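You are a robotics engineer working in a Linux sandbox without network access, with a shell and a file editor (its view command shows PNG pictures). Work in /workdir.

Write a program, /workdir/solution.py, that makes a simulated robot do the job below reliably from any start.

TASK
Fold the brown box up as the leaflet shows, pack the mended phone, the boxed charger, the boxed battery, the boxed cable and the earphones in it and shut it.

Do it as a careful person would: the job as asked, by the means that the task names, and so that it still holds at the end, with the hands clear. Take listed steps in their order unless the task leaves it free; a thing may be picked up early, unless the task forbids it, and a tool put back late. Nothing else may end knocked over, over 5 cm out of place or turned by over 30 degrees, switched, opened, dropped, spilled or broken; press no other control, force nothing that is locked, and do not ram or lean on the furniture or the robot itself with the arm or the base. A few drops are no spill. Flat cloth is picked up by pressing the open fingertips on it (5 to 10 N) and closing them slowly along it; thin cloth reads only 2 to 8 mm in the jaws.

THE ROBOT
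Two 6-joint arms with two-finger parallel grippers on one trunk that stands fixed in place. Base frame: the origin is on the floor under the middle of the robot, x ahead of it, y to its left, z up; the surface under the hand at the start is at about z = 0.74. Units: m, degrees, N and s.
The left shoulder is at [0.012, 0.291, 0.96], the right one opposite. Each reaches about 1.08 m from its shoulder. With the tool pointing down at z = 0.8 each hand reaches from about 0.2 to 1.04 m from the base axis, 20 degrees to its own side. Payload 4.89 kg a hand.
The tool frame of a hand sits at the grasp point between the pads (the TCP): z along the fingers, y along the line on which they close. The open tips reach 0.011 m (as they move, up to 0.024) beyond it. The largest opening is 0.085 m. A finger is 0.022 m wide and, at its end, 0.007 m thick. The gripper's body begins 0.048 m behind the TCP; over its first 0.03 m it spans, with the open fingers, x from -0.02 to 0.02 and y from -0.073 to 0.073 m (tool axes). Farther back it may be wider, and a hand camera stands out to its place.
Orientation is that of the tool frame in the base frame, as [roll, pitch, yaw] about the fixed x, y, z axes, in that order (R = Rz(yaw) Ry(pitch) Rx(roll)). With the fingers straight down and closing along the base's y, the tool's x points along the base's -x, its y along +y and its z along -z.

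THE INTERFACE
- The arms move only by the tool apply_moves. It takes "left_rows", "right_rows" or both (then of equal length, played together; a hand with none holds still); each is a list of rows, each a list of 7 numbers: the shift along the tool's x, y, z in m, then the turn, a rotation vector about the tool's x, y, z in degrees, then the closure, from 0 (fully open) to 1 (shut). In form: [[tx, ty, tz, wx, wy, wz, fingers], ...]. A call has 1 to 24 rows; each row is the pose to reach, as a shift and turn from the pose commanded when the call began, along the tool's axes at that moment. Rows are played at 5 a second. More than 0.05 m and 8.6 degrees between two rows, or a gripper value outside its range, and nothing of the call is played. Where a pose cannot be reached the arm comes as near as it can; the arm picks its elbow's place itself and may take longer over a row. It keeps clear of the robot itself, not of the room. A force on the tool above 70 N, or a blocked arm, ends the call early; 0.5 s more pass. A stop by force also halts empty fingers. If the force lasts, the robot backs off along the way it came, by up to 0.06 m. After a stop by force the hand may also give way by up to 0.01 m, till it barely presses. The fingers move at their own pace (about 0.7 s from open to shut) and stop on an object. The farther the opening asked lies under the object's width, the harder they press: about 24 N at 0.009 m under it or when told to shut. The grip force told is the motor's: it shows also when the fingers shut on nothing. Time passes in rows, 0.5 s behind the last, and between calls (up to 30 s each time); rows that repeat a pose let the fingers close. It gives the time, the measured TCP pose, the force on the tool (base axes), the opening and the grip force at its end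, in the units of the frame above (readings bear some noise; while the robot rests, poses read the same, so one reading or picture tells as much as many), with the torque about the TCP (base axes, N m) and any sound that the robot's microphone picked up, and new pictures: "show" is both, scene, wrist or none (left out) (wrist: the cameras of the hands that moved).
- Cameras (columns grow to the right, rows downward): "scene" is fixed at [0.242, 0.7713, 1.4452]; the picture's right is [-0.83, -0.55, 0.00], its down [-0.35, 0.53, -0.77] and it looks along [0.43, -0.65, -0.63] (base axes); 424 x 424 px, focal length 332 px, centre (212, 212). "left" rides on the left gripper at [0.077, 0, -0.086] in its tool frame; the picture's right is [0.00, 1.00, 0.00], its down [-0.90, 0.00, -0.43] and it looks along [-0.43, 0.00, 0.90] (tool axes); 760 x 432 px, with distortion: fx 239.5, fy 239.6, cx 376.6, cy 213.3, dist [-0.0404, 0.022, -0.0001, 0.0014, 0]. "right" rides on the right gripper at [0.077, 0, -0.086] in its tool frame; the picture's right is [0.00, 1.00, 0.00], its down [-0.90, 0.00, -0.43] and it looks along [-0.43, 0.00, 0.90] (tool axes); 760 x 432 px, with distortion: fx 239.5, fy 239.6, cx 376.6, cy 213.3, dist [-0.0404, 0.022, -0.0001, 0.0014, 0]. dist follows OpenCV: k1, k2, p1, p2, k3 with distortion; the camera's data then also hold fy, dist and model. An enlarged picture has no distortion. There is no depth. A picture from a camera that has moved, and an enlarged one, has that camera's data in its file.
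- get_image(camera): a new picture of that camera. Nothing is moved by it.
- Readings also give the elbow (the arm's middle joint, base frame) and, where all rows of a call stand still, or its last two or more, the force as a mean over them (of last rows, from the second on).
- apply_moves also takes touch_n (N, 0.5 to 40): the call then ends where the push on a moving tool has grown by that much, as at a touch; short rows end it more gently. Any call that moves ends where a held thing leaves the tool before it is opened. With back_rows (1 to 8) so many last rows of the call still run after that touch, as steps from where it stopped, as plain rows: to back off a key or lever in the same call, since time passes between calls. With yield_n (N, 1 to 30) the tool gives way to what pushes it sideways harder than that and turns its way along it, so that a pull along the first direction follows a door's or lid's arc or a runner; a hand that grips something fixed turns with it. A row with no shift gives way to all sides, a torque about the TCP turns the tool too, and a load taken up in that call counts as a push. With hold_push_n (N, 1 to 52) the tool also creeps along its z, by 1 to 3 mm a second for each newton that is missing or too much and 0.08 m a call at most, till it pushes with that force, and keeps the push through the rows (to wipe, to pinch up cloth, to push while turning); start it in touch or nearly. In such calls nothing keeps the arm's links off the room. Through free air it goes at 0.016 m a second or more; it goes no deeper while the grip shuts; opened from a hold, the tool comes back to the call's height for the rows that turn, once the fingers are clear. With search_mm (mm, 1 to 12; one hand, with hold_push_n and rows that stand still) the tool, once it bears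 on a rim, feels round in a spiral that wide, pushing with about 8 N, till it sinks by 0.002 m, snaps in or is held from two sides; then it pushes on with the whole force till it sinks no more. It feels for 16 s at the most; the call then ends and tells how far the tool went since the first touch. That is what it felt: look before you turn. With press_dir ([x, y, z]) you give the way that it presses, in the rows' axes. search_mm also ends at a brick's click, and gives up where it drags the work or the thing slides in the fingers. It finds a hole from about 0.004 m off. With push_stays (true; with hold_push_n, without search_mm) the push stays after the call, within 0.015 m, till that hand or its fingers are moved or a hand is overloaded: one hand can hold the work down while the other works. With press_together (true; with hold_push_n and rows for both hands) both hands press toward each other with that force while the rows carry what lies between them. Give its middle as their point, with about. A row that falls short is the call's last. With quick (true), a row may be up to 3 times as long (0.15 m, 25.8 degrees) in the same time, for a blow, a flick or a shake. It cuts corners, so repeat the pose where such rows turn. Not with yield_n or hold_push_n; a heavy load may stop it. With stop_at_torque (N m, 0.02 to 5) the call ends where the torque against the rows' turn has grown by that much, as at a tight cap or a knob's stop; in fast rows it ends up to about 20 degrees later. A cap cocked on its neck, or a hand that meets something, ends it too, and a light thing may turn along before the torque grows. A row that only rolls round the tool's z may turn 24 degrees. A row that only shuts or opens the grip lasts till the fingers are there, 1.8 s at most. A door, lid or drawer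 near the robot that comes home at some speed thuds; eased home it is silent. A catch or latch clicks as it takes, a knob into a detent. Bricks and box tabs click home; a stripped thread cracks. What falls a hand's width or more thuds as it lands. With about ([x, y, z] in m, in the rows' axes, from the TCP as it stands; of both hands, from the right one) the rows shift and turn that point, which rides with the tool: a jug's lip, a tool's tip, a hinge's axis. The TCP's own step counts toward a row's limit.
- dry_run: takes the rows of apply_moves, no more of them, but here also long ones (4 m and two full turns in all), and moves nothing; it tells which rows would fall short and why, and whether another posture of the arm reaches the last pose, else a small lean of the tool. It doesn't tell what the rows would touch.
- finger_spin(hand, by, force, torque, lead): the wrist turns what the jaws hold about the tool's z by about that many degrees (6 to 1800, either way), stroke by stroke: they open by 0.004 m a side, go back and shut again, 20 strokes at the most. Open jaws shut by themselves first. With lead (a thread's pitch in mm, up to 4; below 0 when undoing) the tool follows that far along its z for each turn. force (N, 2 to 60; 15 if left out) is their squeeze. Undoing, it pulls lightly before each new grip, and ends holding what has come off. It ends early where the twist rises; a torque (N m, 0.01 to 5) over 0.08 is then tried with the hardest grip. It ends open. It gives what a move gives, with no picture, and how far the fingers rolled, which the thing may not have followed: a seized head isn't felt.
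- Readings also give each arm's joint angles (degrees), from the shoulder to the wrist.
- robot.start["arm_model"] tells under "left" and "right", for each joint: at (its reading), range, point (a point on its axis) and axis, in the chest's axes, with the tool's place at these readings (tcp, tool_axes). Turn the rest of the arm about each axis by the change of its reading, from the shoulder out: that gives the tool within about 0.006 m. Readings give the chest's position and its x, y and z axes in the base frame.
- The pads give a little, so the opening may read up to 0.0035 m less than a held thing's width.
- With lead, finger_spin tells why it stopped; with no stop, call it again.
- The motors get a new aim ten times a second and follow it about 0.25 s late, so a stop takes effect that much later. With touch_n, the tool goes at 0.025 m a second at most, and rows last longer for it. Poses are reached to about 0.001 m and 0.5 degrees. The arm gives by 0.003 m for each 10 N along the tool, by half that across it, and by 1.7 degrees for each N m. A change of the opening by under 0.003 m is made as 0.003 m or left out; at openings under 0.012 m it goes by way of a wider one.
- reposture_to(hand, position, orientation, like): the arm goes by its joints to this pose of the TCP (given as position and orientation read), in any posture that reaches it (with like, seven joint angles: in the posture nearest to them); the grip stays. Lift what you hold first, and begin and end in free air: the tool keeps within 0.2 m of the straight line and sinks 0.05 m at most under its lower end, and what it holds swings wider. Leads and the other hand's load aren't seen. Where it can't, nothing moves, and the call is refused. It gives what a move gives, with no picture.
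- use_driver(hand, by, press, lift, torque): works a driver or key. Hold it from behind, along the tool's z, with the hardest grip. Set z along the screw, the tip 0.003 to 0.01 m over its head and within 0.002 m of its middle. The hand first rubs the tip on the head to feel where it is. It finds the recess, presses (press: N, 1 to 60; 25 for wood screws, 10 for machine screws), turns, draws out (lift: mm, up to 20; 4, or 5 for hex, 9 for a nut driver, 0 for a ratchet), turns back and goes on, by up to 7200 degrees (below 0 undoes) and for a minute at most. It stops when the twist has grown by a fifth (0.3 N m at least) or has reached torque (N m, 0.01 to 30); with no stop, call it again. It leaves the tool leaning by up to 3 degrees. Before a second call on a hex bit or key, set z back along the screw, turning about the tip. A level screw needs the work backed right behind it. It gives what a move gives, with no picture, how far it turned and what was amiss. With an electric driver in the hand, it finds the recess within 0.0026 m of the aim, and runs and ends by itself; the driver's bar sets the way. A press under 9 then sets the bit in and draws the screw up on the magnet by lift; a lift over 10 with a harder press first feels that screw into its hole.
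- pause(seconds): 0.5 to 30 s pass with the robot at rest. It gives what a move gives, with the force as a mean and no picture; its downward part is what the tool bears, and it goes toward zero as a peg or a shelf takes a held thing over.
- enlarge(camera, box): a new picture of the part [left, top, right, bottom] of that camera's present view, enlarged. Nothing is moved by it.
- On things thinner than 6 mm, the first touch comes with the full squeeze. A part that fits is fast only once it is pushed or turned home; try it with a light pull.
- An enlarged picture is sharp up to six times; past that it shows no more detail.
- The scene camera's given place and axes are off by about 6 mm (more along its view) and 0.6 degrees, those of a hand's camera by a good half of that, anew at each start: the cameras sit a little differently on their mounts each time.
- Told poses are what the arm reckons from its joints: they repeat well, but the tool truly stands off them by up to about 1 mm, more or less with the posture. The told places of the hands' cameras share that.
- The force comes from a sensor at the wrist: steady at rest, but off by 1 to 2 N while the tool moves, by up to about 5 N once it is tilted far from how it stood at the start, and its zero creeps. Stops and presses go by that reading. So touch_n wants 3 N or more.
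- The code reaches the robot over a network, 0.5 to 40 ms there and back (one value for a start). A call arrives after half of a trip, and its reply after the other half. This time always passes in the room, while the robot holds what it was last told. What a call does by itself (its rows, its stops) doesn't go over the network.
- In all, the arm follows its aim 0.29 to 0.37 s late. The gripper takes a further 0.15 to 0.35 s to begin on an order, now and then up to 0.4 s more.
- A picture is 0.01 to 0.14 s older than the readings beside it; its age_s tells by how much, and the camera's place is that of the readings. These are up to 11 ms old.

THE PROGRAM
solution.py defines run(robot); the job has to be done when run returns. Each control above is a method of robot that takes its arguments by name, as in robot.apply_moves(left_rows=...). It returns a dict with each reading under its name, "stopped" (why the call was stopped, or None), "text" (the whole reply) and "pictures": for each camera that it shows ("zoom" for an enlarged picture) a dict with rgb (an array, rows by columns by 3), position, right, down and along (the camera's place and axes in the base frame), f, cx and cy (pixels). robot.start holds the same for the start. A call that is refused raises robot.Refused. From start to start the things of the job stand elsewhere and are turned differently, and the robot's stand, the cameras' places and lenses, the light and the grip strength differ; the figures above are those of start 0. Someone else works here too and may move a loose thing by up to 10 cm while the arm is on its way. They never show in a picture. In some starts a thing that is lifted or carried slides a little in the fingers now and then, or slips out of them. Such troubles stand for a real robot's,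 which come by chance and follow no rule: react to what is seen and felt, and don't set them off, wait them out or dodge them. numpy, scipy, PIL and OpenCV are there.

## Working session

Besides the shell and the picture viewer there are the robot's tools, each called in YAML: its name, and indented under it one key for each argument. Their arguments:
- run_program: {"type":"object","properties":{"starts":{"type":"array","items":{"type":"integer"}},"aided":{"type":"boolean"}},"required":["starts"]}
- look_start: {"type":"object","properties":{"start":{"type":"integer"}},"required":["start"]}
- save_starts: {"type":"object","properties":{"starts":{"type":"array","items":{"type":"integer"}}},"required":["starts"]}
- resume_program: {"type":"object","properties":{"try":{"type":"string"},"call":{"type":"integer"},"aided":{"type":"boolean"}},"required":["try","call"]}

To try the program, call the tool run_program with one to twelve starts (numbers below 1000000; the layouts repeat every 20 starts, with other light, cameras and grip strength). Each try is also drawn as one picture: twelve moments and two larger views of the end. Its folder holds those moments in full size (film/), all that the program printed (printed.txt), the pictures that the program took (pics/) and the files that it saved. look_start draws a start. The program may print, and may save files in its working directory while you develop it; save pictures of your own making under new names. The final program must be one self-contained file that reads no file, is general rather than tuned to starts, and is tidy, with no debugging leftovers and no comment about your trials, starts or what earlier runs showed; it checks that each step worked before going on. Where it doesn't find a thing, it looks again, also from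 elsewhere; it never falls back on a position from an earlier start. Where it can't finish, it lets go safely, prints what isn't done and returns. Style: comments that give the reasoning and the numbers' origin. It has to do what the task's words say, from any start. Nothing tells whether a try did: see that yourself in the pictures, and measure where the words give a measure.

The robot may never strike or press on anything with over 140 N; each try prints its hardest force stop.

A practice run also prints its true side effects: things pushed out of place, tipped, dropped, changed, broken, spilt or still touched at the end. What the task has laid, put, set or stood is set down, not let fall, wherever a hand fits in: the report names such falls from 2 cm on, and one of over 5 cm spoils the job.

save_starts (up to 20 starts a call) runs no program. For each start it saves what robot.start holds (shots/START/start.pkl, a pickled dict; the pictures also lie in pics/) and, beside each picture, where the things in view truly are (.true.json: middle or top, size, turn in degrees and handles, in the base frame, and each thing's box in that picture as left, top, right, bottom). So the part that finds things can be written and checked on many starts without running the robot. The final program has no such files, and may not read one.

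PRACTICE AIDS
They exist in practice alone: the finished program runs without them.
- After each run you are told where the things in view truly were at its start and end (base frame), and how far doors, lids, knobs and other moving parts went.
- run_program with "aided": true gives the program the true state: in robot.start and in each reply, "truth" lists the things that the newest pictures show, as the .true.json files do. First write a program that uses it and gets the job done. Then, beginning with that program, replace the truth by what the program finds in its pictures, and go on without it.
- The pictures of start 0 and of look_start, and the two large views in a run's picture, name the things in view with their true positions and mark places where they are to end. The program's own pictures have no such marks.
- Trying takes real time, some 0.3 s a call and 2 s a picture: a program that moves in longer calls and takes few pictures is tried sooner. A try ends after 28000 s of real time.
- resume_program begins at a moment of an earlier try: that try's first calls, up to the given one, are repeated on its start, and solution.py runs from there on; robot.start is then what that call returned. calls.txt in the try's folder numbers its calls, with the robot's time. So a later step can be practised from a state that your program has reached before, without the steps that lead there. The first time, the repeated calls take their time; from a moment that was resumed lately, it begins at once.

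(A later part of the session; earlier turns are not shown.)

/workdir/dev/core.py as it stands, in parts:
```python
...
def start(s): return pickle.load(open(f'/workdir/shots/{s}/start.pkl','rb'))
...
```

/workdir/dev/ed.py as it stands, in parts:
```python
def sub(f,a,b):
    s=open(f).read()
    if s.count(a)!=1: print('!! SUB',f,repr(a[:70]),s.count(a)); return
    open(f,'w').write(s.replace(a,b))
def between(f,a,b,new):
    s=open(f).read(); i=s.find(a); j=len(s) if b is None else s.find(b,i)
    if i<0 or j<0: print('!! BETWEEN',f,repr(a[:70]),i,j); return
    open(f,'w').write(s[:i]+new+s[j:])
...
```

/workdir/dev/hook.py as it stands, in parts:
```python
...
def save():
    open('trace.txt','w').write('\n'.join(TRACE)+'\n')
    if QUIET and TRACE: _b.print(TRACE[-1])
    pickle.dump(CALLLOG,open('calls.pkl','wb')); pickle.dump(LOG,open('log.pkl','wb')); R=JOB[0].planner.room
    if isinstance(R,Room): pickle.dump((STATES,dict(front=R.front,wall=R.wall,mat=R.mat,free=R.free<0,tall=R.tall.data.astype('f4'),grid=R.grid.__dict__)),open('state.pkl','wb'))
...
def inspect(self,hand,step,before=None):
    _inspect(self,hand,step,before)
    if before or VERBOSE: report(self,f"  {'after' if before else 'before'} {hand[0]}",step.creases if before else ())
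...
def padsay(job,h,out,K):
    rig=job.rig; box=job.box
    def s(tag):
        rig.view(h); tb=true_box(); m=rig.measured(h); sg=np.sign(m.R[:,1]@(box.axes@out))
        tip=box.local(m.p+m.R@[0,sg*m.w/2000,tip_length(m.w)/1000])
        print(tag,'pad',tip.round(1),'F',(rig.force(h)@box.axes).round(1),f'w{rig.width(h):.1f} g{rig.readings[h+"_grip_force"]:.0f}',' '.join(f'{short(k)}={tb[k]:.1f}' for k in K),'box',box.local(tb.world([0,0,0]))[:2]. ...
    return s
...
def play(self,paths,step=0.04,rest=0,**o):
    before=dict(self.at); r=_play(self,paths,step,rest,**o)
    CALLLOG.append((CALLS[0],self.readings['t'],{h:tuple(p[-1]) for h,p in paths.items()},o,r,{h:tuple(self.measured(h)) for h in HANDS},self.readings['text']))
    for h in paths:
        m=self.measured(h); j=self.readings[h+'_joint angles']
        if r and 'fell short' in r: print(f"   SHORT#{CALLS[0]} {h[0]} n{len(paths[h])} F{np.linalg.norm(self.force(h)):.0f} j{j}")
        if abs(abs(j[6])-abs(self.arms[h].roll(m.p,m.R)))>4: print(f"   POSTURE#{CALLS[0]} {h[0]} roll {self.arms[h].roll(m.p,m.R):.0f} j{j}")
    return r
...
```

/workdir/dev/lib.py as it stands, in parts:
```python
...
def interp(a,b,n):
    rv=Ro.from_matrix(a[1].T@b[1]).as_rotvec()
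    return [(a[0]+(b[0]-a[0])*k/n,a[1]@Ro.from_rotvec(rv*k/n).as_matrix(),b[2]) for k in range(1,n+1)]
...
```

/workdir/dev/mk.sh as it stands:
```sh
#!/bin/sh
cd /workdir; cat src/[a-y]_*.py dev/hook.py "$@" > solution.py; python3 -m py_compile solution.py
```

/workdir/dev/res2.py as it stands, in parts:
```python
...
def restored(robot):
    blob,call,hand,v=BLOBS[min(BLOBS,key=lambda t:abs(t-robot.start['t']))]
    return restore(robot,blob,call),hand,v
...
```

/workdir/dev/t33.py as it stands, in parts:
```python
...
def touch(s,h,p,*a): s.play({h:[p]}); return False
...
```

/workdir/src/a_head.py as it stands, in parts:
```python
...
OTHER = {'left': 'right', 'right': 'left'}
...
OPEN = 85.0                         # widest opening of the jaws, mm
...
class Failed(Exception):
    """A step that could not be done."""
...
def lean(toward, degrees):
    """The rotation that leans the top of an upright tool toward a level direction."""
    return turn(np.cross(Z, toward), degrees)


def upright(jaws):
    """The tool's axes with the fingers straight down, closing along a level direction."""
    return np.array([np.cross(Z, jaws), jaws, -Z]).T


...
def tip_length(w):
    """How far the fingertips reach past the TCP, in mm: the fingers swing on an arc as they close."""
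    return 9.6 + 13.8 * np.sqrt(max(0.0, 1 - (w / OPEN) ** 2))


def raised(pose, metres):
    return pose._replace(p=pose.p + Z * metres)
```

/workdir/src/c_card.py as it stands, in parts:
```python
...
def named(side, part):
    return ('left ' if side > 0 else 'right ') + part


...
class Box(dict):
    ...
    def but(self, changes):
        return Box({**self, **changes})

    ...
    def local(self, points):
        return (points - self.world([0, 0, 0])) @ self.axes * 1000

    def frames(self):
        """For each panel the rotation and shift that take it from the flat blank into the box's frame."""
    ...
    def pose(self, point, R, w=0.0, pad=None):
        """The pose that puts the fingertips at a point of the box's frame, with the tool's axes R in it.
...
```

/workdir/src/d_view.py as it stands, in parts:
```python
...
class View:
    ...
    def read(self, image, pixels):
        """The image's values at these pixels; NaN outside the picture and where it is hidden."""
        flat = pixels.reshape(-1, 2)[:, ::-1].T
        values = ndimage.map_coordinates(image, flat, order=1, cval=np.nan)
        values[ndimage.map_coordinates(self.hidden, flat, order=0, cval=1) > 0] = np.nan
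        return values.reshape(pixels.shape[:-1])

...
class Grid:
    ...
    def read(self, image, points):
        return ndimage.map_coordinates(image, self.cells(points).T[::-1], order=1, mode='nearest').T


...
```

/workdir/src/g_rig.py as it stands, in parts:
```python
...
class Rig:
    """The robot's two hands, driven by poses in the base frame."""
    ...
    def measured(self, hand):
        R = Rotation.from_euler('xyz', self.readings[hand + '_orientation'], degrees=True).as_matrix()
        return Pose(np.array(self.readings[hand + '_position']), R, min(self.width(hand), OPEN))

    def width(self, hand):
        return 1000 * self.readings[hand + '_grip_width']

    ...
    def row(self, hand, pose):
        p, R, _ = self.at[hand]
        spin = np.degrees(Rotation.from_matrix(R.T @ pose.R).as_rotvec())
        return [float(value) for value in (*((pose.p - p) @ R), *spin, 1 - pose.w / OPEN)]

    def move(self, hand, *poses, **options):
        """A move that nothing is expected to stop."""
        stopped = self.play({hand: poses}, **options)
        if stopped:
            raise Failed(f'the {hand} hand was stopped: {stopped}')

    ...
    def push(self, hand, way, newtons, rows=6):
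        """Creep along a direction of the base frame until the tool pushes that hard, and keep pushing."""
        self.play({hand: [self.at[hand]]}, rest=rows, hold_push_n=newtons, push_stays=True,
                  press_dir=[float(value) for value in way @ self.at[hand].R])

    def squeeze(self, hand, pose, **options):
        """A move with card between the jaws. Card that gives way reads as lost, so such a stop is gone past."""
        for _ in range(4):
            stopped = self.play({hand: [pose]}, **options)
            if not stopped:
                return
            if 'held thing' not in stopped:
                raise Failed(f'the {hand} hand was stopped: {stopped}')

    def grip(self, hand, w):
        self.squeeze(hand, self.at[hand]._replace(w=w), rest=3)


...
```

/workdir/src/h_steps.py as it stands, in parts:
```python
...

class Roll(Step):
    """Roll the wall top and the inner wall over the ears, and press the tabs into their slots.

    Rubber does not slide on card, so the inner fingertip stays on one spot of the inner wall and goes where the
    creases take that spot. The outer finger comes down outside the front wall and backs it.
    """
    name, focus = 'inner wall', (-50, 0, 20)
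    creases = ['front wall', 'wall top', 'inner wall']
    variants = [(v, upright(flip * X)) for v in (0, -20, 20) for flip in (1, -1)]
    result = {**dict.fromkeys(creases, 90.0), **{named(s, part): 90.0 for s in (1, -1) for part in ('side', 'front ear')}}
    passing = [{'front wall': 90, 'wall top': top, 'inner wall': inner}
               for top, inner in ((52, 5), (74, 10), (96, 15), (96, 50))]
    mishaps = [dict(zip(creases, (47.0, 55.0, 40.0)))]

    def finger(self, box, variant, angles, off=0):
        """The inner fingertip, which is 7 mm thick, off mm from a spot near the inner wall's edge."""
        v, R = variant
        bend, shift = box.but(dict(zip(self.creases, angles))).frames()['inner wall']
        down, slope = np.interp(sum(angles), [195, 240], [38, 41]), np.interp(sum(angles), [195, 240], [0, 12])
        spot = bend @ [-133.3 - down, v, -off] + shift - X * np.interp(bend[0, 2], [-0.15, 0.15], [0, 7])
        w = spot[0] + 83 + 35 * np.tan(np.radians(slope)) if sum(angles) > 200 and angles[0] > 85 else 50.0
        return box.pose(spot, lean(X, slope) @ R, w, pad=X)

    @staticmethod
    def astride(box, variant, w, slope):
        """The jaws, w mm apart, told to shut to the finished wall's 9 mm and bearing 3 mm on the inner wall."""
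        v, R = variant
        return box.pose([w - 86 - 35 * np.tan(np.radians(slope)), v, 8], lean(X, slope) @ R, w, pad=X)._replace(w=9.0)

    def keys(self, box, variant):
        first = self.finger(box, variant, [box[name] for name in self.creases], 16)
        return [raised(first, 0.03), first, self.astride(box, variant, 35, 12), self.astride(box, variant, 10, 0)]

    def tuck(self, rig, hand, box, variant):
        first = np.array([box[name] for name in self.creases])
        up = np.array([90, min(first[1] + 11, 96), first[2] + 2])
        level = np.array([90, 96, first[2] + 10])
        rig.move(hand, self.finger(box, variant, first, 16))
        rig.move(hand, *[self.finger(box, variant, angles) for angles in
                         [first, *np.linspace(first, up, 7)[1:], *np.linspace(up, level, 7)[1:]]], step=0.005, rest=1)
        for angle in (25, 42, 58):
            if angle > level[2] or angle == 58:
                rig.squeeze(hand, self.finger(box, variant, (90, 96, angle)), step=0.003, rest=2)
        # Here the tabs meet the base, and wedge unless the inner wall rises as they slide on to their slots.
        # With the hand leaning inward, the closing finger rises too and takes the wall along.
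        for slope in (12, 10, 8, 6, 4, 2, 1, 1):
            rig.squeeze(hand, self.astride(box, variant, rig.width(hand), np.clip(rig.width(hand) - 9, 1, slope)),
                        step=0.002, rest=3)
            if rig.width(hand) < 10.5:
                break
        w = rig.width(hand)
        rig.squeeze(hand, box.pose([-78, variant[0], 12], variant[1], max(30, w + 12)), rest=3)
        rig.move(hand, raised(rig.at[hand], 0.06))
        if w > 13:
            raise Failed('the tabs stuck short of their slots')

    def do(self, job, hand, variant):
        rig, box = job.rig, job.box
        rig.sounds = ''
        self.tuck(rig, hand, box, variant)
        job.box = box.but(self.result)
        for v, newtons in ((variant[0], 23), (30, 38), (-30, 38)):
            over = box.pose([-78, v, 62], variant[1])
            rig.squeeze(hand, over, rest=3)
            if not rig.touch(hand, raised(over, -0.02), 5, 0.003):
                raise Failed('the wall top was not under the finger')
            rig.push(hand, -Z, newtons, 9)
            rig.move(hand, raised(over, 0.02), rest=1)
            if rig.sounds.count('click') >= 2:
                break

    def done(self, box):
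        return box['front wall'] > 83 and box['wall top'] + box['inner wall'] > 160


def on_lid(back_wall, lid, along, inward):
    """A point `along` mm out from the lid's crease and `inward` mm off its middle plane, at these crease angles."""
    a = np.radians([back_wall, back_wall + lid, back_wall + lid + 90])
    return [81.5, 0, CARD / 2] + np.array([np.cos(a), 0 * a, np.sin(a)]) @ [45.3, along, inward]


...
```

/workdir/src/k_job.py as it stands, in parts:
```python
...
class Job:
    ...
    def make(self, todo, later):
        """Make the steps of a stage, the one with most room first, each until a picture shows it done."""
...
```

resume_program:
  try: "077_start18"
  call: 174
  aided: true

```text
start 18: the program ran to its end; ended at 487 s after 18 calls; force stops 0; side effects: parcel is still touched; picture: runs/082_start18/film.png
truly, at the start (base frame, m): brown box middle [0.635, -0.011, 0.741], turned -79.0 degrees; mended phone middle [0.791, -0.365, 0.754], turned 104.0 degrees; brown box inside top [0.636, -0.011, 0.743], turned -79.0 degrees; boxed charger middle [0.707, -0.406, 0.758], turned 97.0 degrees; boxed battery middle [0.687, -0.303, 0.754], turned 106.0 degrees; boxed cable middle [0.618, -0.423, 0.755], turned 103.0 degrees; earphones middle [0.599, -0.32, 0.755], turned 95.0 degrees; brown box left front ear middle [0.504, 0.1, 0.741], turned to -0.0 degrees (shut 90.0, open 0.0); brown box left side middle [0.609, 0.121, 0.741], turned to 0.0 degrees (shut 90.0, open 0.0); brown box front wall middle [0.532, -0.031, 0.741], turned to -0.0 degrees (shut 90.0, open 0.0); brown box wall top middle [0.507, -0.036, 0.741], turned to -0.0 degrees (shut 90.0, open 0.0); brown box inner wall middle [0.482, -0.04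, 0.741], turned to -0.0 degrees (shut 90.0, open 0.0); small black mat middle [0.692, -0.353, 0.743], turned 101.0 degrees; brown box left back ear middle [0.711, 0.14, 0.741], turned to 0.0 degrees (shut 90.0, open 0.0); brown box back wall middle [0.737, 0.009, 0.741], turned to -0.0 degrees (shut 90.0, open 0.0); brown box right front ear middle [0.555, -0.163, 0.741], turned to -0.0 degrees (shut 90.0, open 0.0)
truly, at the end (base frame, m): brown box middle [0.703, -0.05, 0.741], turned -80.0 degrees; mended phone middle [0.791, -0.365, 0.754], turned 104.0 degrees; brown box inside top [0.705, -0.049, 0.743], turned -80.0 degrees; boxed battery middle [0.687, -0.303, 0.754], turned 106.0 degrees; boxed cable middle [0.618, -0.423, 0.755], turned 103.0 degrees; earphones middle [0.599, -0.32, 0.755], turned 95.0 degrees; brown box left back ear middle [0.768, 0.049, 0.764], turned to 84.9 degrees (shut 90.0, open 0.0); brown box wall top middle [0.626, -0.063, 0.787], turned to 79.4 degrees (shut 90.0, open 0.0); brown box inner wall middle [0.629, -0.062, 0.766], turned to 99.6 degrees (shut 90.0, open 0.0); brown box back wall middle [0.806, -0.032, 0.741], turned to 0.0 degrees (shut 90.0, open 0.0); brown box front wall middle [0.623, -0.064, 0.764], turned to 89.5 degrees (shut 90.0, open 0.0); brown box left side middle [0.684, 0.06, 0.764], turned to 89.9 degrees (shut 90.0, open 0.0); brown box left front ear middle [0.612, 0.019, 0.764], turned to 89.6 degrees (shut 90.0, open 0.0); brown box right back ear middle [0.798, -0.121, 0.764], turned to 83.5 degrees (shut 90.0, open 0.0); brown box lid middle [0.903, -0.015, 0.742], turned to -0.0 degrees (shut 90.0, open 0.0); brown box right side middle [0.722, -0.16, 0.764], turned to 90.0 degrees (shut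 90.0, open 0.0)
truly, parts that move: brown box left front ear turns from 90 (shut) to 0 (open) degrees: -0 at the start, -0 to 92.3 on the way, 89.6 at the end; brown box left side turns from 90 (shut) to 0 (open) degrees: 0 at the start, 0 to 90 on the way, 89.9 at the end; brown box front wall turns from 90 (shut) to 0 (open) degrees: -0 at the start, -0 to 90.6 on the way, 89.5 at the end; brown box wall top turns from 90 (shut) to 0 (open) degrees: -0 at the start, -0 to 98.2 on the way, 79.4 at the end; brown box inner wall turns from 90 (shut) to 0 (open) degrees: -0 at the start, -0 to 110.3 on the way, 99.6 at the end; brown box left back ear turns from 90 (shut) to 0 (open) degrees: 0 at the start, 0 to 84.9 on the way, 84.9 at the end; brown box back wall turns from 90 (shut) to 0 (open) degrees: -0 at the start, -0 to -0 on the way, 0 at the end; brown box right front ear turns from 90 (shut) to 0 (open) degrees: -0 at the start, -0 to -0 on the way, -0 at the end
begin pad [-54.   -0.5  13.7] F [-0.8  0.   7.4] w35.3 g3 fw=90.5 wt=98.2 iw=48.6 box [-0.4  0.9] -0.1
sl 12 pad [-61.2  -0.6  15.4] F [-2.9 -0.3  2.4] w27.4 g24 fw=90.6 wt=93.3 iw=63.5 box [-0.4  0.9] -0.1
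sl 12 pad [-74.6  -0.6  18.5] F [-9.5 -1.9  5.5] w14.0 g30 fw=90.6 wt=70.0 iw=110.0 box [-0.4  0.9] -0.1
sl 3 pad [-74.3  -0.5  19.1] F [ 0.8 -1.   0. ] w9.7 g27 fw=90.5 wt=69.8 iw=110.3 box [-0.4  0.9] -0.1
push 12 pad [-74.4  -0.5  19.1] F [-3.  -2.2 11.8] w9.7 g26 fw=90.5 wt=69.8 iw=110.2 box [-0.4  0.9] -0.1
push 20 pad [-74.3  -0.5  19. ] F [-5.1 -2.8 18.6] w9.7 g27 fw=90.5 wt=70.4 iw=109.7 box [-0.4  0.9] -0.1
   heard 479.0 click, click
push 30 pad [-74.4  -0.8  18. ] F [-9.4 -3.7 31.9] w9.7 g28 fw=90.6 wt=79.5 iw=100.9 box [-0.4  0.9] -0.1
open pad [-65.7  -0.2   7.5] F [-0.7  0.5 -0.6] w30.2 g0 fw=89.5 wt=79.4 iw=99.6 box [-0.4  0.9] -0.1
away pad [-65.4   0.3  67.9] F [-0.6  0.7 -0.6] w30.2 g0 fw=89.5 wt=79.4 iw=99.6 box [-0.3  0.9] -0.0
```

resume_program:
  try: "077_start11"
  call: 186
  aided: true

```text
start 11: the program ran to its end; ended at 523 s after 20 calls; force stops 0; side effects: parcel is still touched; picture: runs/083_start11/film.png
truly, at the start (base frame, m): brown box middle [0.656, -0.038, 0.741], turned -106.0 degrees; mended phone middle [0.697, -0.319, 0.754], turned -171.0 degrees; brown box inside top [0.658, -0.039, 0.743], turned -106.0 degrees; boxed charger middle [0.731, -0.406, 0.758], turned -178.0 degrees; boxed battery middle [0.626, -0.416, 0.754], turned -169.0 degrees; boxed cable middle [0.74, -0.496, 0.755], turned -172.0 degrees; earphones middle [0.635, -0.506, 0.755], turned 180.0 degrees; small black mat middle [0.677, -0.416, 0.743], turned -174.0 degrees; brown box wall top middle [0.531, -0.002, 0.741], turned to -0.0 degrees (shut 90.0, open 0.0); brown box front wall middle [0.556, -0.009, 0.741], turned to -0.0 degrees (shut 90.0, open 0.0); brown box inner wall middle [0.507, 0.005, 0.741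], turned to 0.0 degrees (shut 90.0, open 0.0); brown box left front ear middle [0.591, 0.12, 0.741], turned to -0.0 degrees (shut 90.0, open 0.0); brown box left side middle [0.693, 0.091, 0.741], turned to 0.0 degrees (shut 90.0, open 0.0); brown box right front ear middle [0.517, -0.138, 0.741], turned to -0.0 degrees (shut 90.0, open 0.0); brown box right side middle [0.619, -0.167, 0.741], turned to 0.0 degrees (shut 90.0, open 0.0); brown box back wall middle [0.757, -0.067, 0.741], turned to -0.0 degrees (shut 90.0, open 0.0)
truly, at the end (base frame, m): brown box middle [0.667, -0.037, 0.741], turned -106.0 degrees; mended phone middle [0.697, -0.319, 0.754], turned -171.0 degrees; brown box inside top [0.669, -0.037, 0.743], turned -106.0 degrees; boxed battery middle [0.626, -0.416, 0.754], turned -169.0 degrees; earphones middle [0.635, -0.506, 0.755], turned 180.0 degrees; brown box wall top middle [0.592, -0.015, 0.787], turned to 80.6 degrees (shut 90.0, open 0.0); brown box right back ear middle [0.72, -0.142, 0.764], turned to 84.3 degrees (shut 90.0, open 0.0); brown box inner wall middle [0.595, -0.016, 0.766], turned to 98.3 degrees (shut 90.0, open 0.0); brown box front wall middle [0.588, -0.014, 0.764], turned to 89.4 degrees (shut 90.0, open 0.0); brown box right side middle [0.636, -0.144, 0.764], turned to 90.0 degrees (shut 90.0, open 0.0); brown box back wall middle [0.767, -0.066, 0.741], turned to 0.0 degrees (shut 90.0, open 0.0); brown box left front ear middle [0.615, 0.065, 0.764], turned to 89.6 degrees (shut 90.0, open 0.0); brown box left back ear middle [0.769, 0.023, 0.764], turned to 84.6 degrees (shut 90.0, open 0.0); brown box left side middle [0.698, 0.07, 0.764], turned to 90.0 degrees (shut 90.0, open 0.0); brown box lid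 middle [0.862, -0.094, 0.742], turned to -0.0 degrees (shut 90.0, open 0.0); brown box right lid wing middle [0.83, -0.214, 0.741], turned to 0.0 degrees (shut 90.0, open 0.0)
truly, parts that move: brown box wall top turns from 90 (shut) to 0 (open) degrees: -0 at the start, -0 to 97.6 on the way, 80.6 at the end; brown box front wall turns from 90 (shut) to 0 (open) degrees: -0 at the start, -0 to 90.7 on the way, 89.4 at the end; brown box inner wall turns from 90 (shut) to 0 (open) degrees: 0 at the start, 0 to 110.3 on the way, 98.3 at the end; brown box left front ear turns from 90 (shut) to 0 (open) degrees: -0 at the start, -0 to 89.6 on the way, 89.6 at the end; brown box left side turns from 90 (shut) to 0 (open) degrees: 0 at the start, 0 to 90 on the way, 90 at the end; brown box right front ear turns from 90 (shut) to 0 (open) degrees: -0 at the start, -0 to -0 on the way, -0 at the end; brown box right side turns from 90 (shut) to 0 (open) degrees: 0 at the start, 0 to 90 on the way, 90 at the end; brown box back wall turns from 90 (shut) to 0 (open) degrees: -0 at the start, -0 to -0 on the way, 0 at the end
begin pad [-54.1   0.6  10.3] F [2.7 1.1 3.6] w35.6 g1 fw=90.5 wt=97.6 iw=53.5 box [-0.6 -1.5] -0.2
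sl 12 pad [-63.5   0.3  12.4] F [-5.5  3.1  6.8] w25.6 g20 fw=90.7 wt=78.8 iw=85.3 box [-0.6 -1.5] -0.2
sl 12 pad [-73.8   0.3  14.3] F [-5.4  2.3  6.9] w15.2 g20 fw=90.6 wt=69.8 iw=110.3 box [-0.4 -1.5] -0.2
sl 5 pad [-73.6   0.3  14.4] F [5.5 0.3 0.3] w11.2 g20 fw=90.5 wt=69.8 iw=110.3 box [-0.4 -1.5] -0.2
sl 0 pad [-74.1   0.3  14.5] F [7.5 0.6 1. ] w9.2 g21 fw=90.0 wt=70.1 iw=110.0 box [-0.4 -1.5] -0.2
push 12 pad [-74.1   0.2  14.4] F [ 3.9  1.9 11.9] w9.2 g21 fw=89.9 wt=70.7 iw=109.4 box [-0.4 -1.5] -0.2
push 20 pad [-73.9   0.1  13.7] F [ 1.   2.9 20.5] w9.6 g21 fw=89.8 wt=75.4 iw=105.0 box [-0.4 -1.5] -0.2
   heard 515.3 click, click
push 30 pad [-73.7   0.1  11.2] F [-1.4  3.3 28.4] w9.6 g20 fw=89.7 wt=80.7 iw=99.8 box [-0.4 -1.5] -0.2
open pad [-64.8   0.5   7.3] F [1.6 0.7 0.1] w30.4 g0 fw=89.4 wt=80.6 iw=98.3 box [-0.4 -1.5] -0.2
away pad [-65.6   0.5  67.4] F [1.3 0.6 0.3] w30.4 g0 fw=89.4 wt=80.6 iw=98.3 box [-0.  -1.4] -0.1
```

```bash
cd /workdir && for r in runs/07[47]_start*; do echo -n "${r#runs/}: "; grep -A2 "mended phone \(left\|right\)" $r/trace.txt | grep -o " g [0-9]*" | tr '\n' ' '; echo; done; cat dev/ed.py; grep -n "sounds\|\.squeeze(" src/*.py
```

```text
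074_start1: 
074_start10: 
074_start13: 
074_start18: 
074_start4: 
074_start6:  g 25 
074_start7: 
074_start8: 
077_start1:  g 40 
077_start11:  g 17 
077_start14:  g 28 
077_start17:  g 28 
077_start18:  g 28 
077_start2:  g 36 
077_start3:  g 23 
077_start5: 
077_start7:  g 27 
077_start9:  g 27 
def sub(f,a,b):
    s=open(f).read()
    if s.count(a)!=1: print('!! SUB',f,repr(a[:70]),s.count(a)); return
    open(f,'w').write(s.replace(a,b))
def between(f,a,b,new):
    s=open(f).read(); i=s.find(a); j=len(s) if b is None else s.find(b,i)
    if i<0 or j<0: print('!! BETWEEN',f,repr(a[:70]),i,j); return
    open(f,'w').write(s[:i]+new+s[j:])
A,B,C,D,E,F,G,H,I,J,K=['/workdir/src/'+n+'.py' for n in 'a_head b_arm c_card d_view e_room f_things g_rig h_steps i_plan j_x k_job'.split()]
src/g_rig.py:12:        self.sounds = ''
src/g_rig.py:16:        self.sounds += str(reply.get('heard') or '')
src/g_rig.py:120:        self.squeeze(hand, self.at[hand]._replace(w=w), rest=3)
src/h_steps.py:262:                rig.squeeze(hand, self.finger(box, variant, (90, 96, angle)), step=0.003, rest=2)
src/h_steps.py:266:            rig.squeeze(hand, self.astride(box, variant, rig.width(hand), np.clip(rig.width(hand) - 9, 1, slope)),
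src/h_steps.py:271:        rig.squeeze(hand, box.pose([-78, variant[0], 12], variant[1], max(30, w + 12)), rest=3)
src/h_steps.py:278:        rig.sounds = ''
src/h_steps.py:283:            rig.squeeze(hand, over, rest=3)
src/h_steps.py:288:            if rig.sounds.count('click') >= 2:
```

```bash
cd /workdir && cp -r src src_bak_0935 && cat > /tmp/p.py <<'E'
exec(open('dev/ed.py').read())
between(H,"class Roll(Step):","def on_lid(",'''class Roll(Step):
    """Roll the wall top and the inner wall over the ears, and press the tabs into their slots.

    Rubber does not slide on card, so the inner fingertip stays on one spot of the inner wall and goes where the
    creases take that spot. The outer finger comes down outside the front wall and backs it.
    """
    name, focus = 'inner wall', (-50, 0, 20)
    creases = ['front wall', 'wall top', 'inner wall']
    variants = [(v, upright(flip * X)) for v in (0, -20, 20) for flip in (1, -1)]
    result = {**dict.fromkeys(creases, 90.0), **{named(s, part): 90.0 for s in (1, -1) for part in ('side', 'front ear')}}
    passing = [{'front wall': 90, 'wall top': top, 'inner wall': inner}
               for top, inner in ((52, 5), (74, 10), (96, 15), (96, 50))]
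    mishaps = [dict(zip(creases, (52.0, 57.0, 45.0)))]
    clicks = presses = 0   # the tabs heard to go home, and the times that the wall was pressed down

    def finger(self, box, variant, angles, off=0):
        """The inner fingertip, which is 7 mm thick, off mm from a spot near the inner wall's edge."""
        v, R = variant
        bend, shift = box.but(dict(zip(self.creases, angles))).frames()['inner wall']
        down, slope = np.interp(sum(angles), [195, 240], [38, 41]), np.interp(sum(angles), [195, 240], [0, 12])
        spot = bend @ [-133.3 - down, v, -off] + shift - X * np.interp(bend[0, 2], [-0.15, 0.15], [0, 7])
        w = spot[0] + 83 + 35 * np.tan(np.radians(slope)) if sum(angles) > 200 and angles[0] > 85 else 50.0
        return box.pose(spot, lean(X, slope) @ R, w, pad=X)

    @staticmethod
    def astride(box, variant, w, z):
        """The jaws w mm apart and told to shut, with the inner pad's tip z mm high and 2.5 mm into the wall.

        They lean inward for as long as there is room, with the outer finger on the wall's top edge, 35 mm up.
        """
        v, R = variant
        slope = np.clip(1.5 * (w - 12), 0, 12)
        return box.pose([w - 85.5 - 35 * np.tan(np.radians(slope)), v, z], lean(X, slope) @ R, w, pad=X)._replace(w=0.0)

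    def approach(self, box, variant):
        """The way from beside the wall to where it stands upright with the inner wall tipped over the ears."""
        v, R = variant
        first = np.array([box[name] for name in self.creases])
        if first[1] + first[2] < 75:
            up, level = np.array([90, min(first[1] + 11, 96), first[2] + 2]), np.array([90, 96, first[2] + 10])
            way = [first, *np.linspace(first, up, 7)[1:], *np.linspace(up, level, 7)[1:]]
            return [self.finger(box, variant, first, 16)] + [self.finger(box, variant, angles) for angles in way]
        # Once bent, the inner wall lies too flat to take the front wall along. So the outer finger stands that up,
        # and the hand tips outward to get the inner finger on top.
        way = [(-132, 28, OPEN, 0), (-108, 30, OPEN, 0), (-84, 37, OPEN, 0), (-84, 37, OPEN, 30),
               *[(-84, 37, w, 30) for w in range(81, 52, -4)], (-84, 36, 48, 10)]
        return [box.pose([u, v, z], lean(-X, slope) @ R, w, pad=-X) for u, z, w, slope in way]

    def keys(self, box, variant):
        way = self.approach(box, variant)
        return [raised(way[0], 0.03), way[0], way[3], self.astride(box, variant, 35, 10), self.astride(box, variant, 10, 14)]

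    def close(self, rig, hand, box, variant):
        """Squeeze the inner wall upright. Its tabs meet the base 20 mm short of their slots, and wedge there unless
        the wall is lifted as it goes. The leaning jaws do that, and the hand rises a little in each round too."""
        for _ in range(12):
            now = rig.measured(hand)
            if now.w < 11:
                return
            z = box.local(now.p)[2] - tip_length(now.w) * -now.R[2, 2] - now.w / 2 * abs(now.R[2, 1])
            rig.squeeze(hand, self.astride(box, variant, now.w, min(z + 0.7 * (now.w > 14), 21)), step=0.002, rest=3)
        if rig.width(hand) > 13:
            raise Failed('the tabs stuck short of their slots')

    def do(self, job, hand, variant):
        rig, box = job.rig, job.box
        v, R = variant
        beside, *way = self.approach(box, variant)
        if rig.touch(hand, beside, 5, 0.005):
            raise Failed('the fingers came down on the wall')
        try:
            rig.squeeze(hand, *way, step=0.005, rest=1, limit=25)
            for angle in (25, 42, 58):
                rig.squeeze(hand, self.finger(box, variant, (90, 96, angle)), step=0.003, rest=2, limit=25)
            self.close(rig, hand, box, variant)
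            # The tabs are a push fit, and the wall springs open if it is let go before they are in.
            for newtons in (28, 38, 50):
                if rig.clicks < 2:
                    rig.push(hand, -Z, newtons, 10)
            self.clicks, self.presses = rig.clicks, self.presses + 1
        finally:
            rig.grip(hand, np.clip(rig.width(hand) + 12, 30, OPEN))
            rig.move(hand, raised(rig.at[hand], 0.06), rest=1)
        job.box = box.but(self.result)
        # The tabs catch when they are half way in, with the wall top still 10 degrees aslant.
        for along, newtons in ((v, 23), (30, 38), (-30, 38)):
            over = box.pose([-78, along, 62], R)
            rig.squeeze(hand, over, rest=3)
            if not rig.touch(hand, raised(over, -0.02), 5, 0.003):
                raise Failed('the wall top was not under the finger')
            rig.push(hand, -Z, newtons, 9)
            rig.move(hand, raised(over, 0.02), rest=1)
            self.clicks = rig.clicks
            if self.clicks >= 2:
                break

    def done(self, box):
        """A wall that merely stands on its tabs looks the same as a fast one, so it is their clicks that count."""
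        return self.clicks >= 2 or (self.presses >= 3 and box['front wall'] > 83)


''')
sub(G,"        self.sounds = ''\n","        self.clicks = 0        # heard so far\n")
sub(G,"self.sounds += str(reply.get('heard') or '')","self.clicks += str(reply.get('heard') or '').count('click')")
sub(G,"1 - pose.w / OPEN)]","np.clip(1 - pose.w / OPEN, 0, 1))]")
between(G,"    def squeeze(","    def grip(",'''    def squeeze(self, hand, *poses, limit=None, **options):
        """A move with card between the jaws. Card that gives way reads as lost, so such a stop is gone past."""
        if limit:
            options['touch_n'] = limit
        for _ in range(5):
            stopped = self.play({hand: poses}, **options)
            if not stopped:
                return
            if 'held thing' not in stopped:
                raise Failed(f'the {hand} hand was stopped: {stopped}')
            poses = poses[np.argmin([np.linalg.norm(pose.p - self.at[hand].p) for pose in poses]):]

''')
E
python3 /tmp/p.py; sed -i 's/limit=25/touch_n=25/' src/h_steps.py; python3 - <<'E'
exec(open('/workdir/dev/ed.py').read())
sub(G,"*poses, limit=None, **options","*poses, **options")
sub(G,"        if limit:\n            options['touch_n'] = limit\n","")
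E
grep -n "def plan\b" -A62 src/i_plan.py
```

```text
74:    def plan(self, step, box, pinned=None, failed=(), first=False):
75-        """The best way to make a step, or None.
76-
77-        pinned: the hand and the pin that are in place already; failed: plans that came to nothing, whose like is
78-        shunned; first: any plan with room to spare will do.
79-        """
80-        if step.spots is None:
81-            return self.plan_both(step, box, failed)
82-        options = []
83-        for hand, (rank, variant) in itertools.product(HANDS, enumerate(step.variants)):
84-            balls, margin = self.follow(hand, step.keys(box, variant))
85-            cost = 0.001 * rank + sum(SHUN for plan in failed if plan.hand == hand and plan.variant is variant)
86-            if margin > 0 and step.supported(box, variant, self.room):
87-                options.append((min(margin, ENOUGH), cost, hand, variant, balls))
88-        best, reachable = None, {}
89-        for margin, cost, hand, variant, balls in sorted(options, key=lambda option: option[1] - option[0]):
90-            other = OTHER[hand]
91-            if best and margin - cost + 0.008 * bool(pinned and pinned[0] == other) <= best.score:
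92-                continue
93-            if other not in reachable:
94-                reachable[other] = self.pins_in_reach(step, box, other, pinned)
95-            pins, costs, hulls, margins = reachable[other]
96-            if not pins:
97-                continue
98-            for radius in np.unique(Arm.BERTH.round(2)):
99-                alike = Arm.BERTH.round(2) == radius
100-                near = cKDTree(balls[:, alike].reshape(-1, 3)).query(hulls, distance_upper_bound=0.22)[0]
101-                margins = np.minimum(margins, (near - Arm.BERTH).min(1) - Arm.BERTH[alike].max())
102-            askew = {spot: step.askew(variant, spot) for spot in step.spots}
103-            skews = np.array([askew[spot] for spot, _ in pins])
104-            shunned = [sum(SHUN for plan in failed if plan.hand == hand and plan.pin[1] is R) for _, R in pins]
105-            scores = np.minimum(margins, margin) - cost - costs - shunned - 0.04 * np.maximum(skews - 0.1, 0)
106-            usable = (margins > 0) & (skews < 0.3)
107-            k = np.argmax(np.where(usable, scores + 0.01 * np.minimum(margins, 0.06), -1))
108-            if usable[k] and (best is None or scores[k] > best.score):
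109-                best = Plan(scores[k], hand, variant, pins[k])
110-                if first and best.score > SPARE:
111-                    break
112-        return best
113-
114-    def plan_both(self, step, box, failed):
115-        plans = []
116-        for rank, variant in enumerate(step.variants):
117-            keys = step.keys(box, variant)
118-            (left, one), (right, two) = (self.follow(hand, [key[hand] for key in keys]) for hand in HANDS)
119-            margin = min(one, two, gaps(left, right).min(), ENOUGH)
120-            cost = 0.001 * rank + sum(SHUN for plan in failed if plan.variant is variant)
121-            if margin > 0:
122-                plans.append(Plan(margin - cost, None, variant, None))
123-        return max(plans, key=lambda plan: plan.score, default=None)
124-
125-    def route(self, hand, a, b, others, box, load=None, effort=600):
126-        """Poses from a to b that keep clear of the room, the other arm and the box, or None.
127-
128-        load: points of a held thing, in the tool's frame. It is taken round the lid rather than high over it.
129-        effort: how many random steps to try where no plain way is free.
130-        """
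131-        arm, card = self.arms[hand], self.standing(box)
132-
133-        def spare(poses):
134-            """The hand's balls, and how much more room each pose has than is wanted, for each kind of obstacle."""
135-            balls, own = arm.hull(poses)
136-            found = [gaps(balls, others) - 0.002, own, self.room.gap(balls) - 0.01, (card(balls) - Arm.RADII).min(1) - 0.012]
```

```bash
cd /workdir && python3 - <<'E'
exec(open('/workdir/dev/ed.py').read())
sub(H,"z = box.local(now.p)[2] - tip_length(now.w) * -now.R[2, 2] - now.w / 2 * abs(now.R[2, 1])","z = box.local(now.p)[2] + tip_length(now.w) * now.R[2, 2] - now.w / 2 * abs(now.R[2, 1])   # of the lower tip")
E
cat > dev/e18.py <<'E'
def run(robot):
    global QUIET; QUIET=False
    job,hand,vi=restored(robot); rig=job.rig; box=job.box; step=job.stages[0][0]; variant=step.variants[vi]; v,R=variant
    s=padsay(job,hand,X,step.creases); t=robot.start['t']
    try:
        if t>450:
            if t>490: step.close(rig,hand,box,variant)
            else: rig.squeeze(hand,step.astride(box,variant,30,14),step=0.002,rest=3)
            s('part')
        rig.grip(hand,np.clip(rig.width(hand)+12,30,OPEN)); rig.move(hand,raised(rig.at[hand],0.06),rest=1)
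        job.pinned=job.pinned or (OTHER[hand],None)
        job.inspect(hand,step,box); job.seen_by=hand
        _sq=Rig.squeeze
        def sq(self,h,*p,**o):
            _sq(self,h,*p,**o); padsay(job,h,X,step.creases)('  sq')
        Rig.squeeze=sq
        job.make(job.stages[0],[])
    finally: save()
E
python3 dev/res2.py 077_start5:155,077_start18:174,077_start11:186 dev/e18.py
```

```text
077_start5:155 431.6 407 #147 inner wall by right score 33 v0 skew 0.00 pin (58, 40) 38
077_start18:174 465.8 448 #167 inner wall by right score 38 v0 skew 0.00 pin (58, 40) 25
077_start11:186 500.8 445 #167 inner wall by left score 30 v0 skew 0.00 pin (35, -40) 25
```

resume_program:
  try: "077_start5"
  call: 155
  aided: true

```text
start 5: the program ran to its end; ended at 508 s after 46 calls; force stops 0; side effects: parcel is still touched; picture: runs/084_start5/film.png
truly, at the start (base frame, m): brown box middle [0.616, -0.017, 0.741], turned -66.0 degrees; mended phone middle [0.558, -0.322, 0.754], turned -109.0 degrees; brown box inside top [0.618, -0.017, 0.743], turned -66.0 degrees; boxed charger middle [0.651, -0.332, 0.758], turned -116.0 degrees; boxed battery middle [0.612, -0.429, 0.754], turned -107.0 degrees; boxed cable middle [0.735, -0.365, 0.755], turned -110.0 degrees; earphones middle [0.696, -0.462, 0.755], turned -118.0 degrees; brown box left side middle [0.562, 0.105, 0.741], turned to 0.0 degrees (shut 90.0, open 0.0); brown box front wall middle [0.521, -0.059, 0.741], turned to -0.0 degrees (shut 90.0, open 0.0); brown box left front ear middle [0.465, 0.062, 0.741], turned to -0.0 degrees (shut 90.0, open 0.0); brown box wall top middle [0.497, -0.07, 0.741], turned to -0.0 degrees (shut 90.0, open 0.0); brown box inner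 wall middle [0.474, -0.08, 0.741], turned to -0.0 degrees (shut 90.0, open 0.0); brown box back wall middle [0.712, 0.025, 0.741], turned to -0.0 degrees (shut 90.0, open 0.0); brown box left back ear middle [0.657, 0.147, 0.741], turned to 0.0 degrees (shut 90.0, open 0.0); brown box right side middle [0.671, -0.14, 0.741], turned to 0.0 degrees (shut 90.0, open 0.0); brown box right front ear middle [0.573, -0.183, 0.741], turned to -0.0 degrees (shut 90.0, open 0.0)
truly, at the end (base frame, m): brown box middle [0.626, -0.018, 0.741], turned -67.0 degrees; mended phone middle [0.558, -0.322, 0.754], turned -109.0 degrees; brown box inside top [0.628, -0.018, 0.743], turned -67.0 degrees; boxed charger middle [0.651, -0.332, 0.758], turned -116.0 degrees; boxed battery middle [0.612, -0.429, 0.754], turned -107.0 degrees; boxed cable middle [0.735, -0.365, 0.755], turned -110.0 degrees; earphones middle [0.696, -0.462, 0.755], turned -118.0 degrees; brown box left back ear middle [0.667, 0.092, 0.764], turned to 86.1 degrees (shut 90.0, open 0.0); brown box left side middle [0.583, 0.084, 0.764], turned to 90.0 degrees (shut 90.0, open 0.0); brown box back wall middle [0.723, 0.022, 0.741], turned to 0.0 degrees (shut 90.0, open 0.0); brown box inner wall middle [0.558, -0.048, 0.765], turned to 90.8 degrees (shut 90.0, open 0.0); brown box left front ear middle [0.522, 0.027, 0.764], turned to 89.6 degrees (shut 90.0, open 0.0); brown box wall top middle [0.554, -0.049, 0.787], turned to 88.3 degrees (shut 90.0, open 0.0); brown box front wall middle [0.551, -0.05, 0.764], turned to 89.4 degrees (shut 90.0, open 0.0); brown box right back ear middle [0.734, -0.066, 0.764], turned to 84.3 degrees (shut 90.0, open 0.0); brown box right side middle [0.67, -0.121,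 0.764], turned to 90.0 degrees (shut 90.0, open 0.0)
truly, parts that move: brown box left side turns from 90 (shut) to 0 (open) degrees: 0 at the start, 0 to 90.2 on the way, 90 at the end; brown box front wall turns from 90 (shut) to 0 (open) degrees: -0 at the start, -0 to 90.7 on the way, 89.4 at the end; brown box left front ear turns from 90 (shut) to 0 (open) degrees: -0 at the start, -0 to 92.4 on the way, 89.6 at the end; brown box wall top turns from 90 (shut) to 0 (open) degrees: -0 at the start, -0 to 97.9 on the way, 88.3 at the end; brown box inner wall turns from 90 (shut) to 0 (open) degrees: -0 at the start, -0 to 110.6 on the way, 90.8 at the end; brown box back wall turns from 90 (shut) to 0 (open) degrees: -0 at the start, -0 to -0 on the way, 0 at the end; brown box left back ear turns from 90 (shut) to 0 (open) degrees: 0 at the start, 0 to 86.1 on the way, 86.1 at the end; brown box right side turns from 90 (shut) to 0 (open) degrees: 0 at the start, 0 to 90.2 on the way, 90 at the end
439   after r err=[0.8, -0.2],-0.4 fw=51/50 wt=55/57 iw=26/24 lbe=94/86
439 #161 inner wall by right score 30 v0 skew 0.00 pin (35, 40) 25
  sq pad [-37.7   0.   44. ] F [-1.3 -1.2  1.4] w47.6 g2 fw=88.3 wt=71.5 iw=28.5 box [-0.7  0.4] 0.3
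  sq pad [-40.8   0.2  26.9] F [1.3 2.1 2.1] w44.7 g0 fw=89.4 wt=86.8 iw=34.2 box [-0.7  0.4] 0.3
  sq pad [-46.4   0.2  17. ] F [1.1 0.4 3.1] w42.0 g0 fw=89.5 wt=95.8 iw=39.7 box [-0.5  0.3] 0.1
   stop 482.4 stopped in row 5 (right hand): the held thing left the tool; the comma
  sq pad [-54.5   0.2  11. ] F [3.2 0.9 4.8] w35.7 g1 fw=90.1 wt=97.7 iw=51.7 box [-0.5  0.2] 0.1
  sq pad [-64.3   0.3  13.5] F [-3.2  1.1  4.2] w24.4 g20 fw=90.7 wt=78.4 iw=85.9 box [-0.5  0.2] 0.1
  sq pad [-74.1   0.5  15.4] F [-1.1  1.   4.7] w14.5 g21 fw=90.5 wt=69.6 iw=110.5 box [-0.3  0.3] 0.3
  sq pad [-74.    0.3  15.9] F [ 4.4  1.  -0.5] w10.4 g20 fw=90.5 wt=69.5 iw=110.6 box [-0.4  0.1] 0.3
   heard 492.4 click, click
  sq pad [-66.2  -0.7   2.5] F [-0.1 -0.9  3.5] w30.7 g0 fw=89.5 wt=79.7 iw=99.3 box [-0.4  0.1] 0.3
  sq pad [-77.8   0.3  62. ] F [ 0.4  0.3 -0.5] w0.0 g17 fw=89.5 wt=79.7 iw=99.3 box [-0.4  0.1] 0.3
508   after r err=[0.2, -0.3],-0.4 fw=89/89 wt=87/88 iw=90/91 lbe=94/86
```

resume_program:
  try: "077_start18"
  call: 174
  aided: true

```text
start 18: the program ran to its end; ended at 538 s after 44 calls; force stops 0; side effects: parcel is still touched; picture: runs/085_start18/film.png
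truly, at the start (base frame, m): brown box middle [0.635, -0.011, 0.741], turned -79.0 degrees; mended phone middle [0.791, -0.365, 0.754], turned 104.0 degrees; brown box inside top [0.636, -0.011, 0.743], turned -79.0 degrees; boxed charger middle [0.707, -0.406, 0.758], turned 97.0 degrees; boxed battery middle [0.687, -0.303, 0.754], turned 106.0 degrees; boxed cable middle [0.618, -0.423, 0.755], turned 103.0 degrees; earphones middle [0.599, -0.32, 0.755], turned 95.0 degrees; brown box left front ear middle [0.504, 0.1, 0.741], turned to -0.0 degrees (shut 90.0, open 0.0); brown box left side middle [0.609, 0.121, 0.741], turned to 0.0 degrees (shut 90.0, open 0.0); brown box front wall middle [0.532, -0.031, 0.741], turned to -0.0 degrees (shut 90.0, open 0.0); brown box wall top middle [0.507, -0.036, 0.741], turned to -0.0 degrees (shut 90.0, open 0.0); brown box inner wall middle [0.482, -0.04, 0.741], turned to -0.0 degrees (shut 90.0, open 0.0); small black mat middle [0.692, -0.353, 0.743], turned 101.0 degrees; brown box left back ear middle [0.711, 0.14, 0.741], turned to 0.0 degrees (shut 90.0, open 0.0); brown box back wall middle [0.737, 0.009, 0.741], turned to -0.0 degrees (shut 90.0, open 0.0); brown box right front ear middle [0.555, -0.163, 0.741], turned to -0.0 degrees (shut 90.0, open 0.0)
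truly, at the end (base frame, m): brown box middle [0.706, -0.049, 0.741], turned -80.0 degrees; mended phone middle [0.791, -0.365, 0.754], turned 104.0 degrees; brown box inside top [0.708, -0.049, 0.743], turned -80.0 degrees; boxed charger middle [0.707, -0.406, 0.758], turned 97.0 degrees; boxed battery middle [0.687, -0.303, 0.754], turned 106.0 degrees; boxed cable middle [0.618, -0.423, 0.755], turned 103.0 degrees; earphones middle [0.599, -0.32, 0.755], turned 95.0 degrees; brown box left back ear middle [0.771, 0.05, 0.764], turned to 84.8 degrees (shut 90.0, open 0.0); brown box back wall middle [0.809, -0.031, 0.742], turned to 0.0 degrees (shut 90.0, open 0.0); brown box left side middle [0.687, 0.061, 0.764], turned to 89.6 degrees (shut 90.0, open 0.0); brown box right back ear middle [0.801, -0.12, 0.764], turned to 83.5 degrees (shut 90.0, open 0.0); brown box inner wall middle [0.633, -0.062, 0.765], turned to 92.1 degrees (shut 90.0, open 0.0); brown box lid middle [0.906, -0.015, 0.742], turned to -0.0 degrees (shut 90.0, open 0.0); brown box left front ear middle [0.615, 0.019, 0.764], turned to 89.6 degrees (shut 90.0, open 0.0); brown box wall top middle [0.629, -0.063, 0.787], turned to 86.9 degrees (shut 90.0, open 0.0); brown box front wall middle [0.625, -0.063, 0.764], turned to 89.4 degrees (shut 90.0, open 0.0)
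truly, parts that move: brown box left front ear turns from 90 (shut) to 0 (open) degrees: -0 at the start, -0 to 90 on the way, 89.6 at the end; brown box left side turns from 90 (shut) to 0 (open) degrees: 0 at the start, 0 to 90 on the way, 89.6 at the end; brown box front wall turns from 90 (shut) to 0 (open) degrees: -0 at the start, -0 to 90.6 on the way, 89.4 at the end; brown box wall top turns from 90 (shut) to 0 (open) degrees: -0 at the start, -0 to 98.2 on the way, 86.9 at the end; brown box inner wall turns from 90 (shut) to 0 (open) degrees: -0 at the start, -0 to 110.2 on the way, 92.1 at the end; brown box left back ear turns from 90 (shut) to 0 (open) degrees: 0 at the start, 0 to 84.9 on the way, 84.8 at the end; brown box back wall turns from 90 (shut) to 0 (open) degrees: -0 at the start, -0 to 0.8 on the way, 0 at the end; brown box right front ear turns from 90 (shut) to 0 (open) degrees: -0 at the start, -0 to -0 on the way, -0 at the end
part pad [-74.6  -0.7  17.8] F [-16.1  -3.2   9.5] w14.0 g29 fw=90.6 wt=69.8 iw=110.2 box [-0.4  0.9] -0.1
476   after r err=[-0.1, -0.4],-0.1 fw=89/90 wt=77/79 iw=5/100 rbe=94/84
476 #182 inner wall by right score 30 v0 skew 0.00 pin (58, 40) 25
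   heard 511.5 click, click
  sq pad [-34.3  -0.4  45.5] F [-1.5 -0.3  0.3] w49.0 g0 fw=89.4 wt=80.5 iw=98.4 box [1.2 0.3] 0.1
  sq pad [-38.5  -0.5  27.2] F [-0.3  0.6 -0.1] w45.7 g0 fw=89.4 wt=80.5 iw=98.4 box [1.4 0.3] 0.1
  sq pad [-44.9  -0.3  17.4] F [-0.2  0.7  0.3] w41.8 g0 fw=89.4 wt=80.6 iw=98.4 box [1.4 0.3] 0.1
  sq pad [-54.   -0.4  10.7] F [-1.6  0.5  1. ] w34.9 g1 fw=89.5 wt=80.6 iw=98.4 box [1.4 0.3] 0.1
  sq pad [-68.8  -0.7  14.1] F [-12.7  -3.    4.6] w15.1 g28 fw=90.6 wt=81.0 iw=99.5 box [5.1 0.5] 0.4
  sq pad [-69.7   0.   16.3] F [10.1  1.9 -1.7] w10.1 g29 fw=90.5 wt=81.0 iw=99.6 box [4.2 0.8] -0.1
  sq pad [-59.3   0.5  16. ] F [-0.5 -0.4 -0.5] w30.2 g0 fw=89.4 wt=80.7 iw=98.3 box [4.  0.9] -0.1
  sq pad [-76.1   0.   62.5] F [-0.1  0.3  0. ] w0.0 g20 fw=89.4 wt=80.7 iw=98.3 box [4.  0.9] -0.1
538   after r err=[-0.5, -0.7],0.0 fw=89/89 wt=87/87 iw=90/92 rbe=94/84
```

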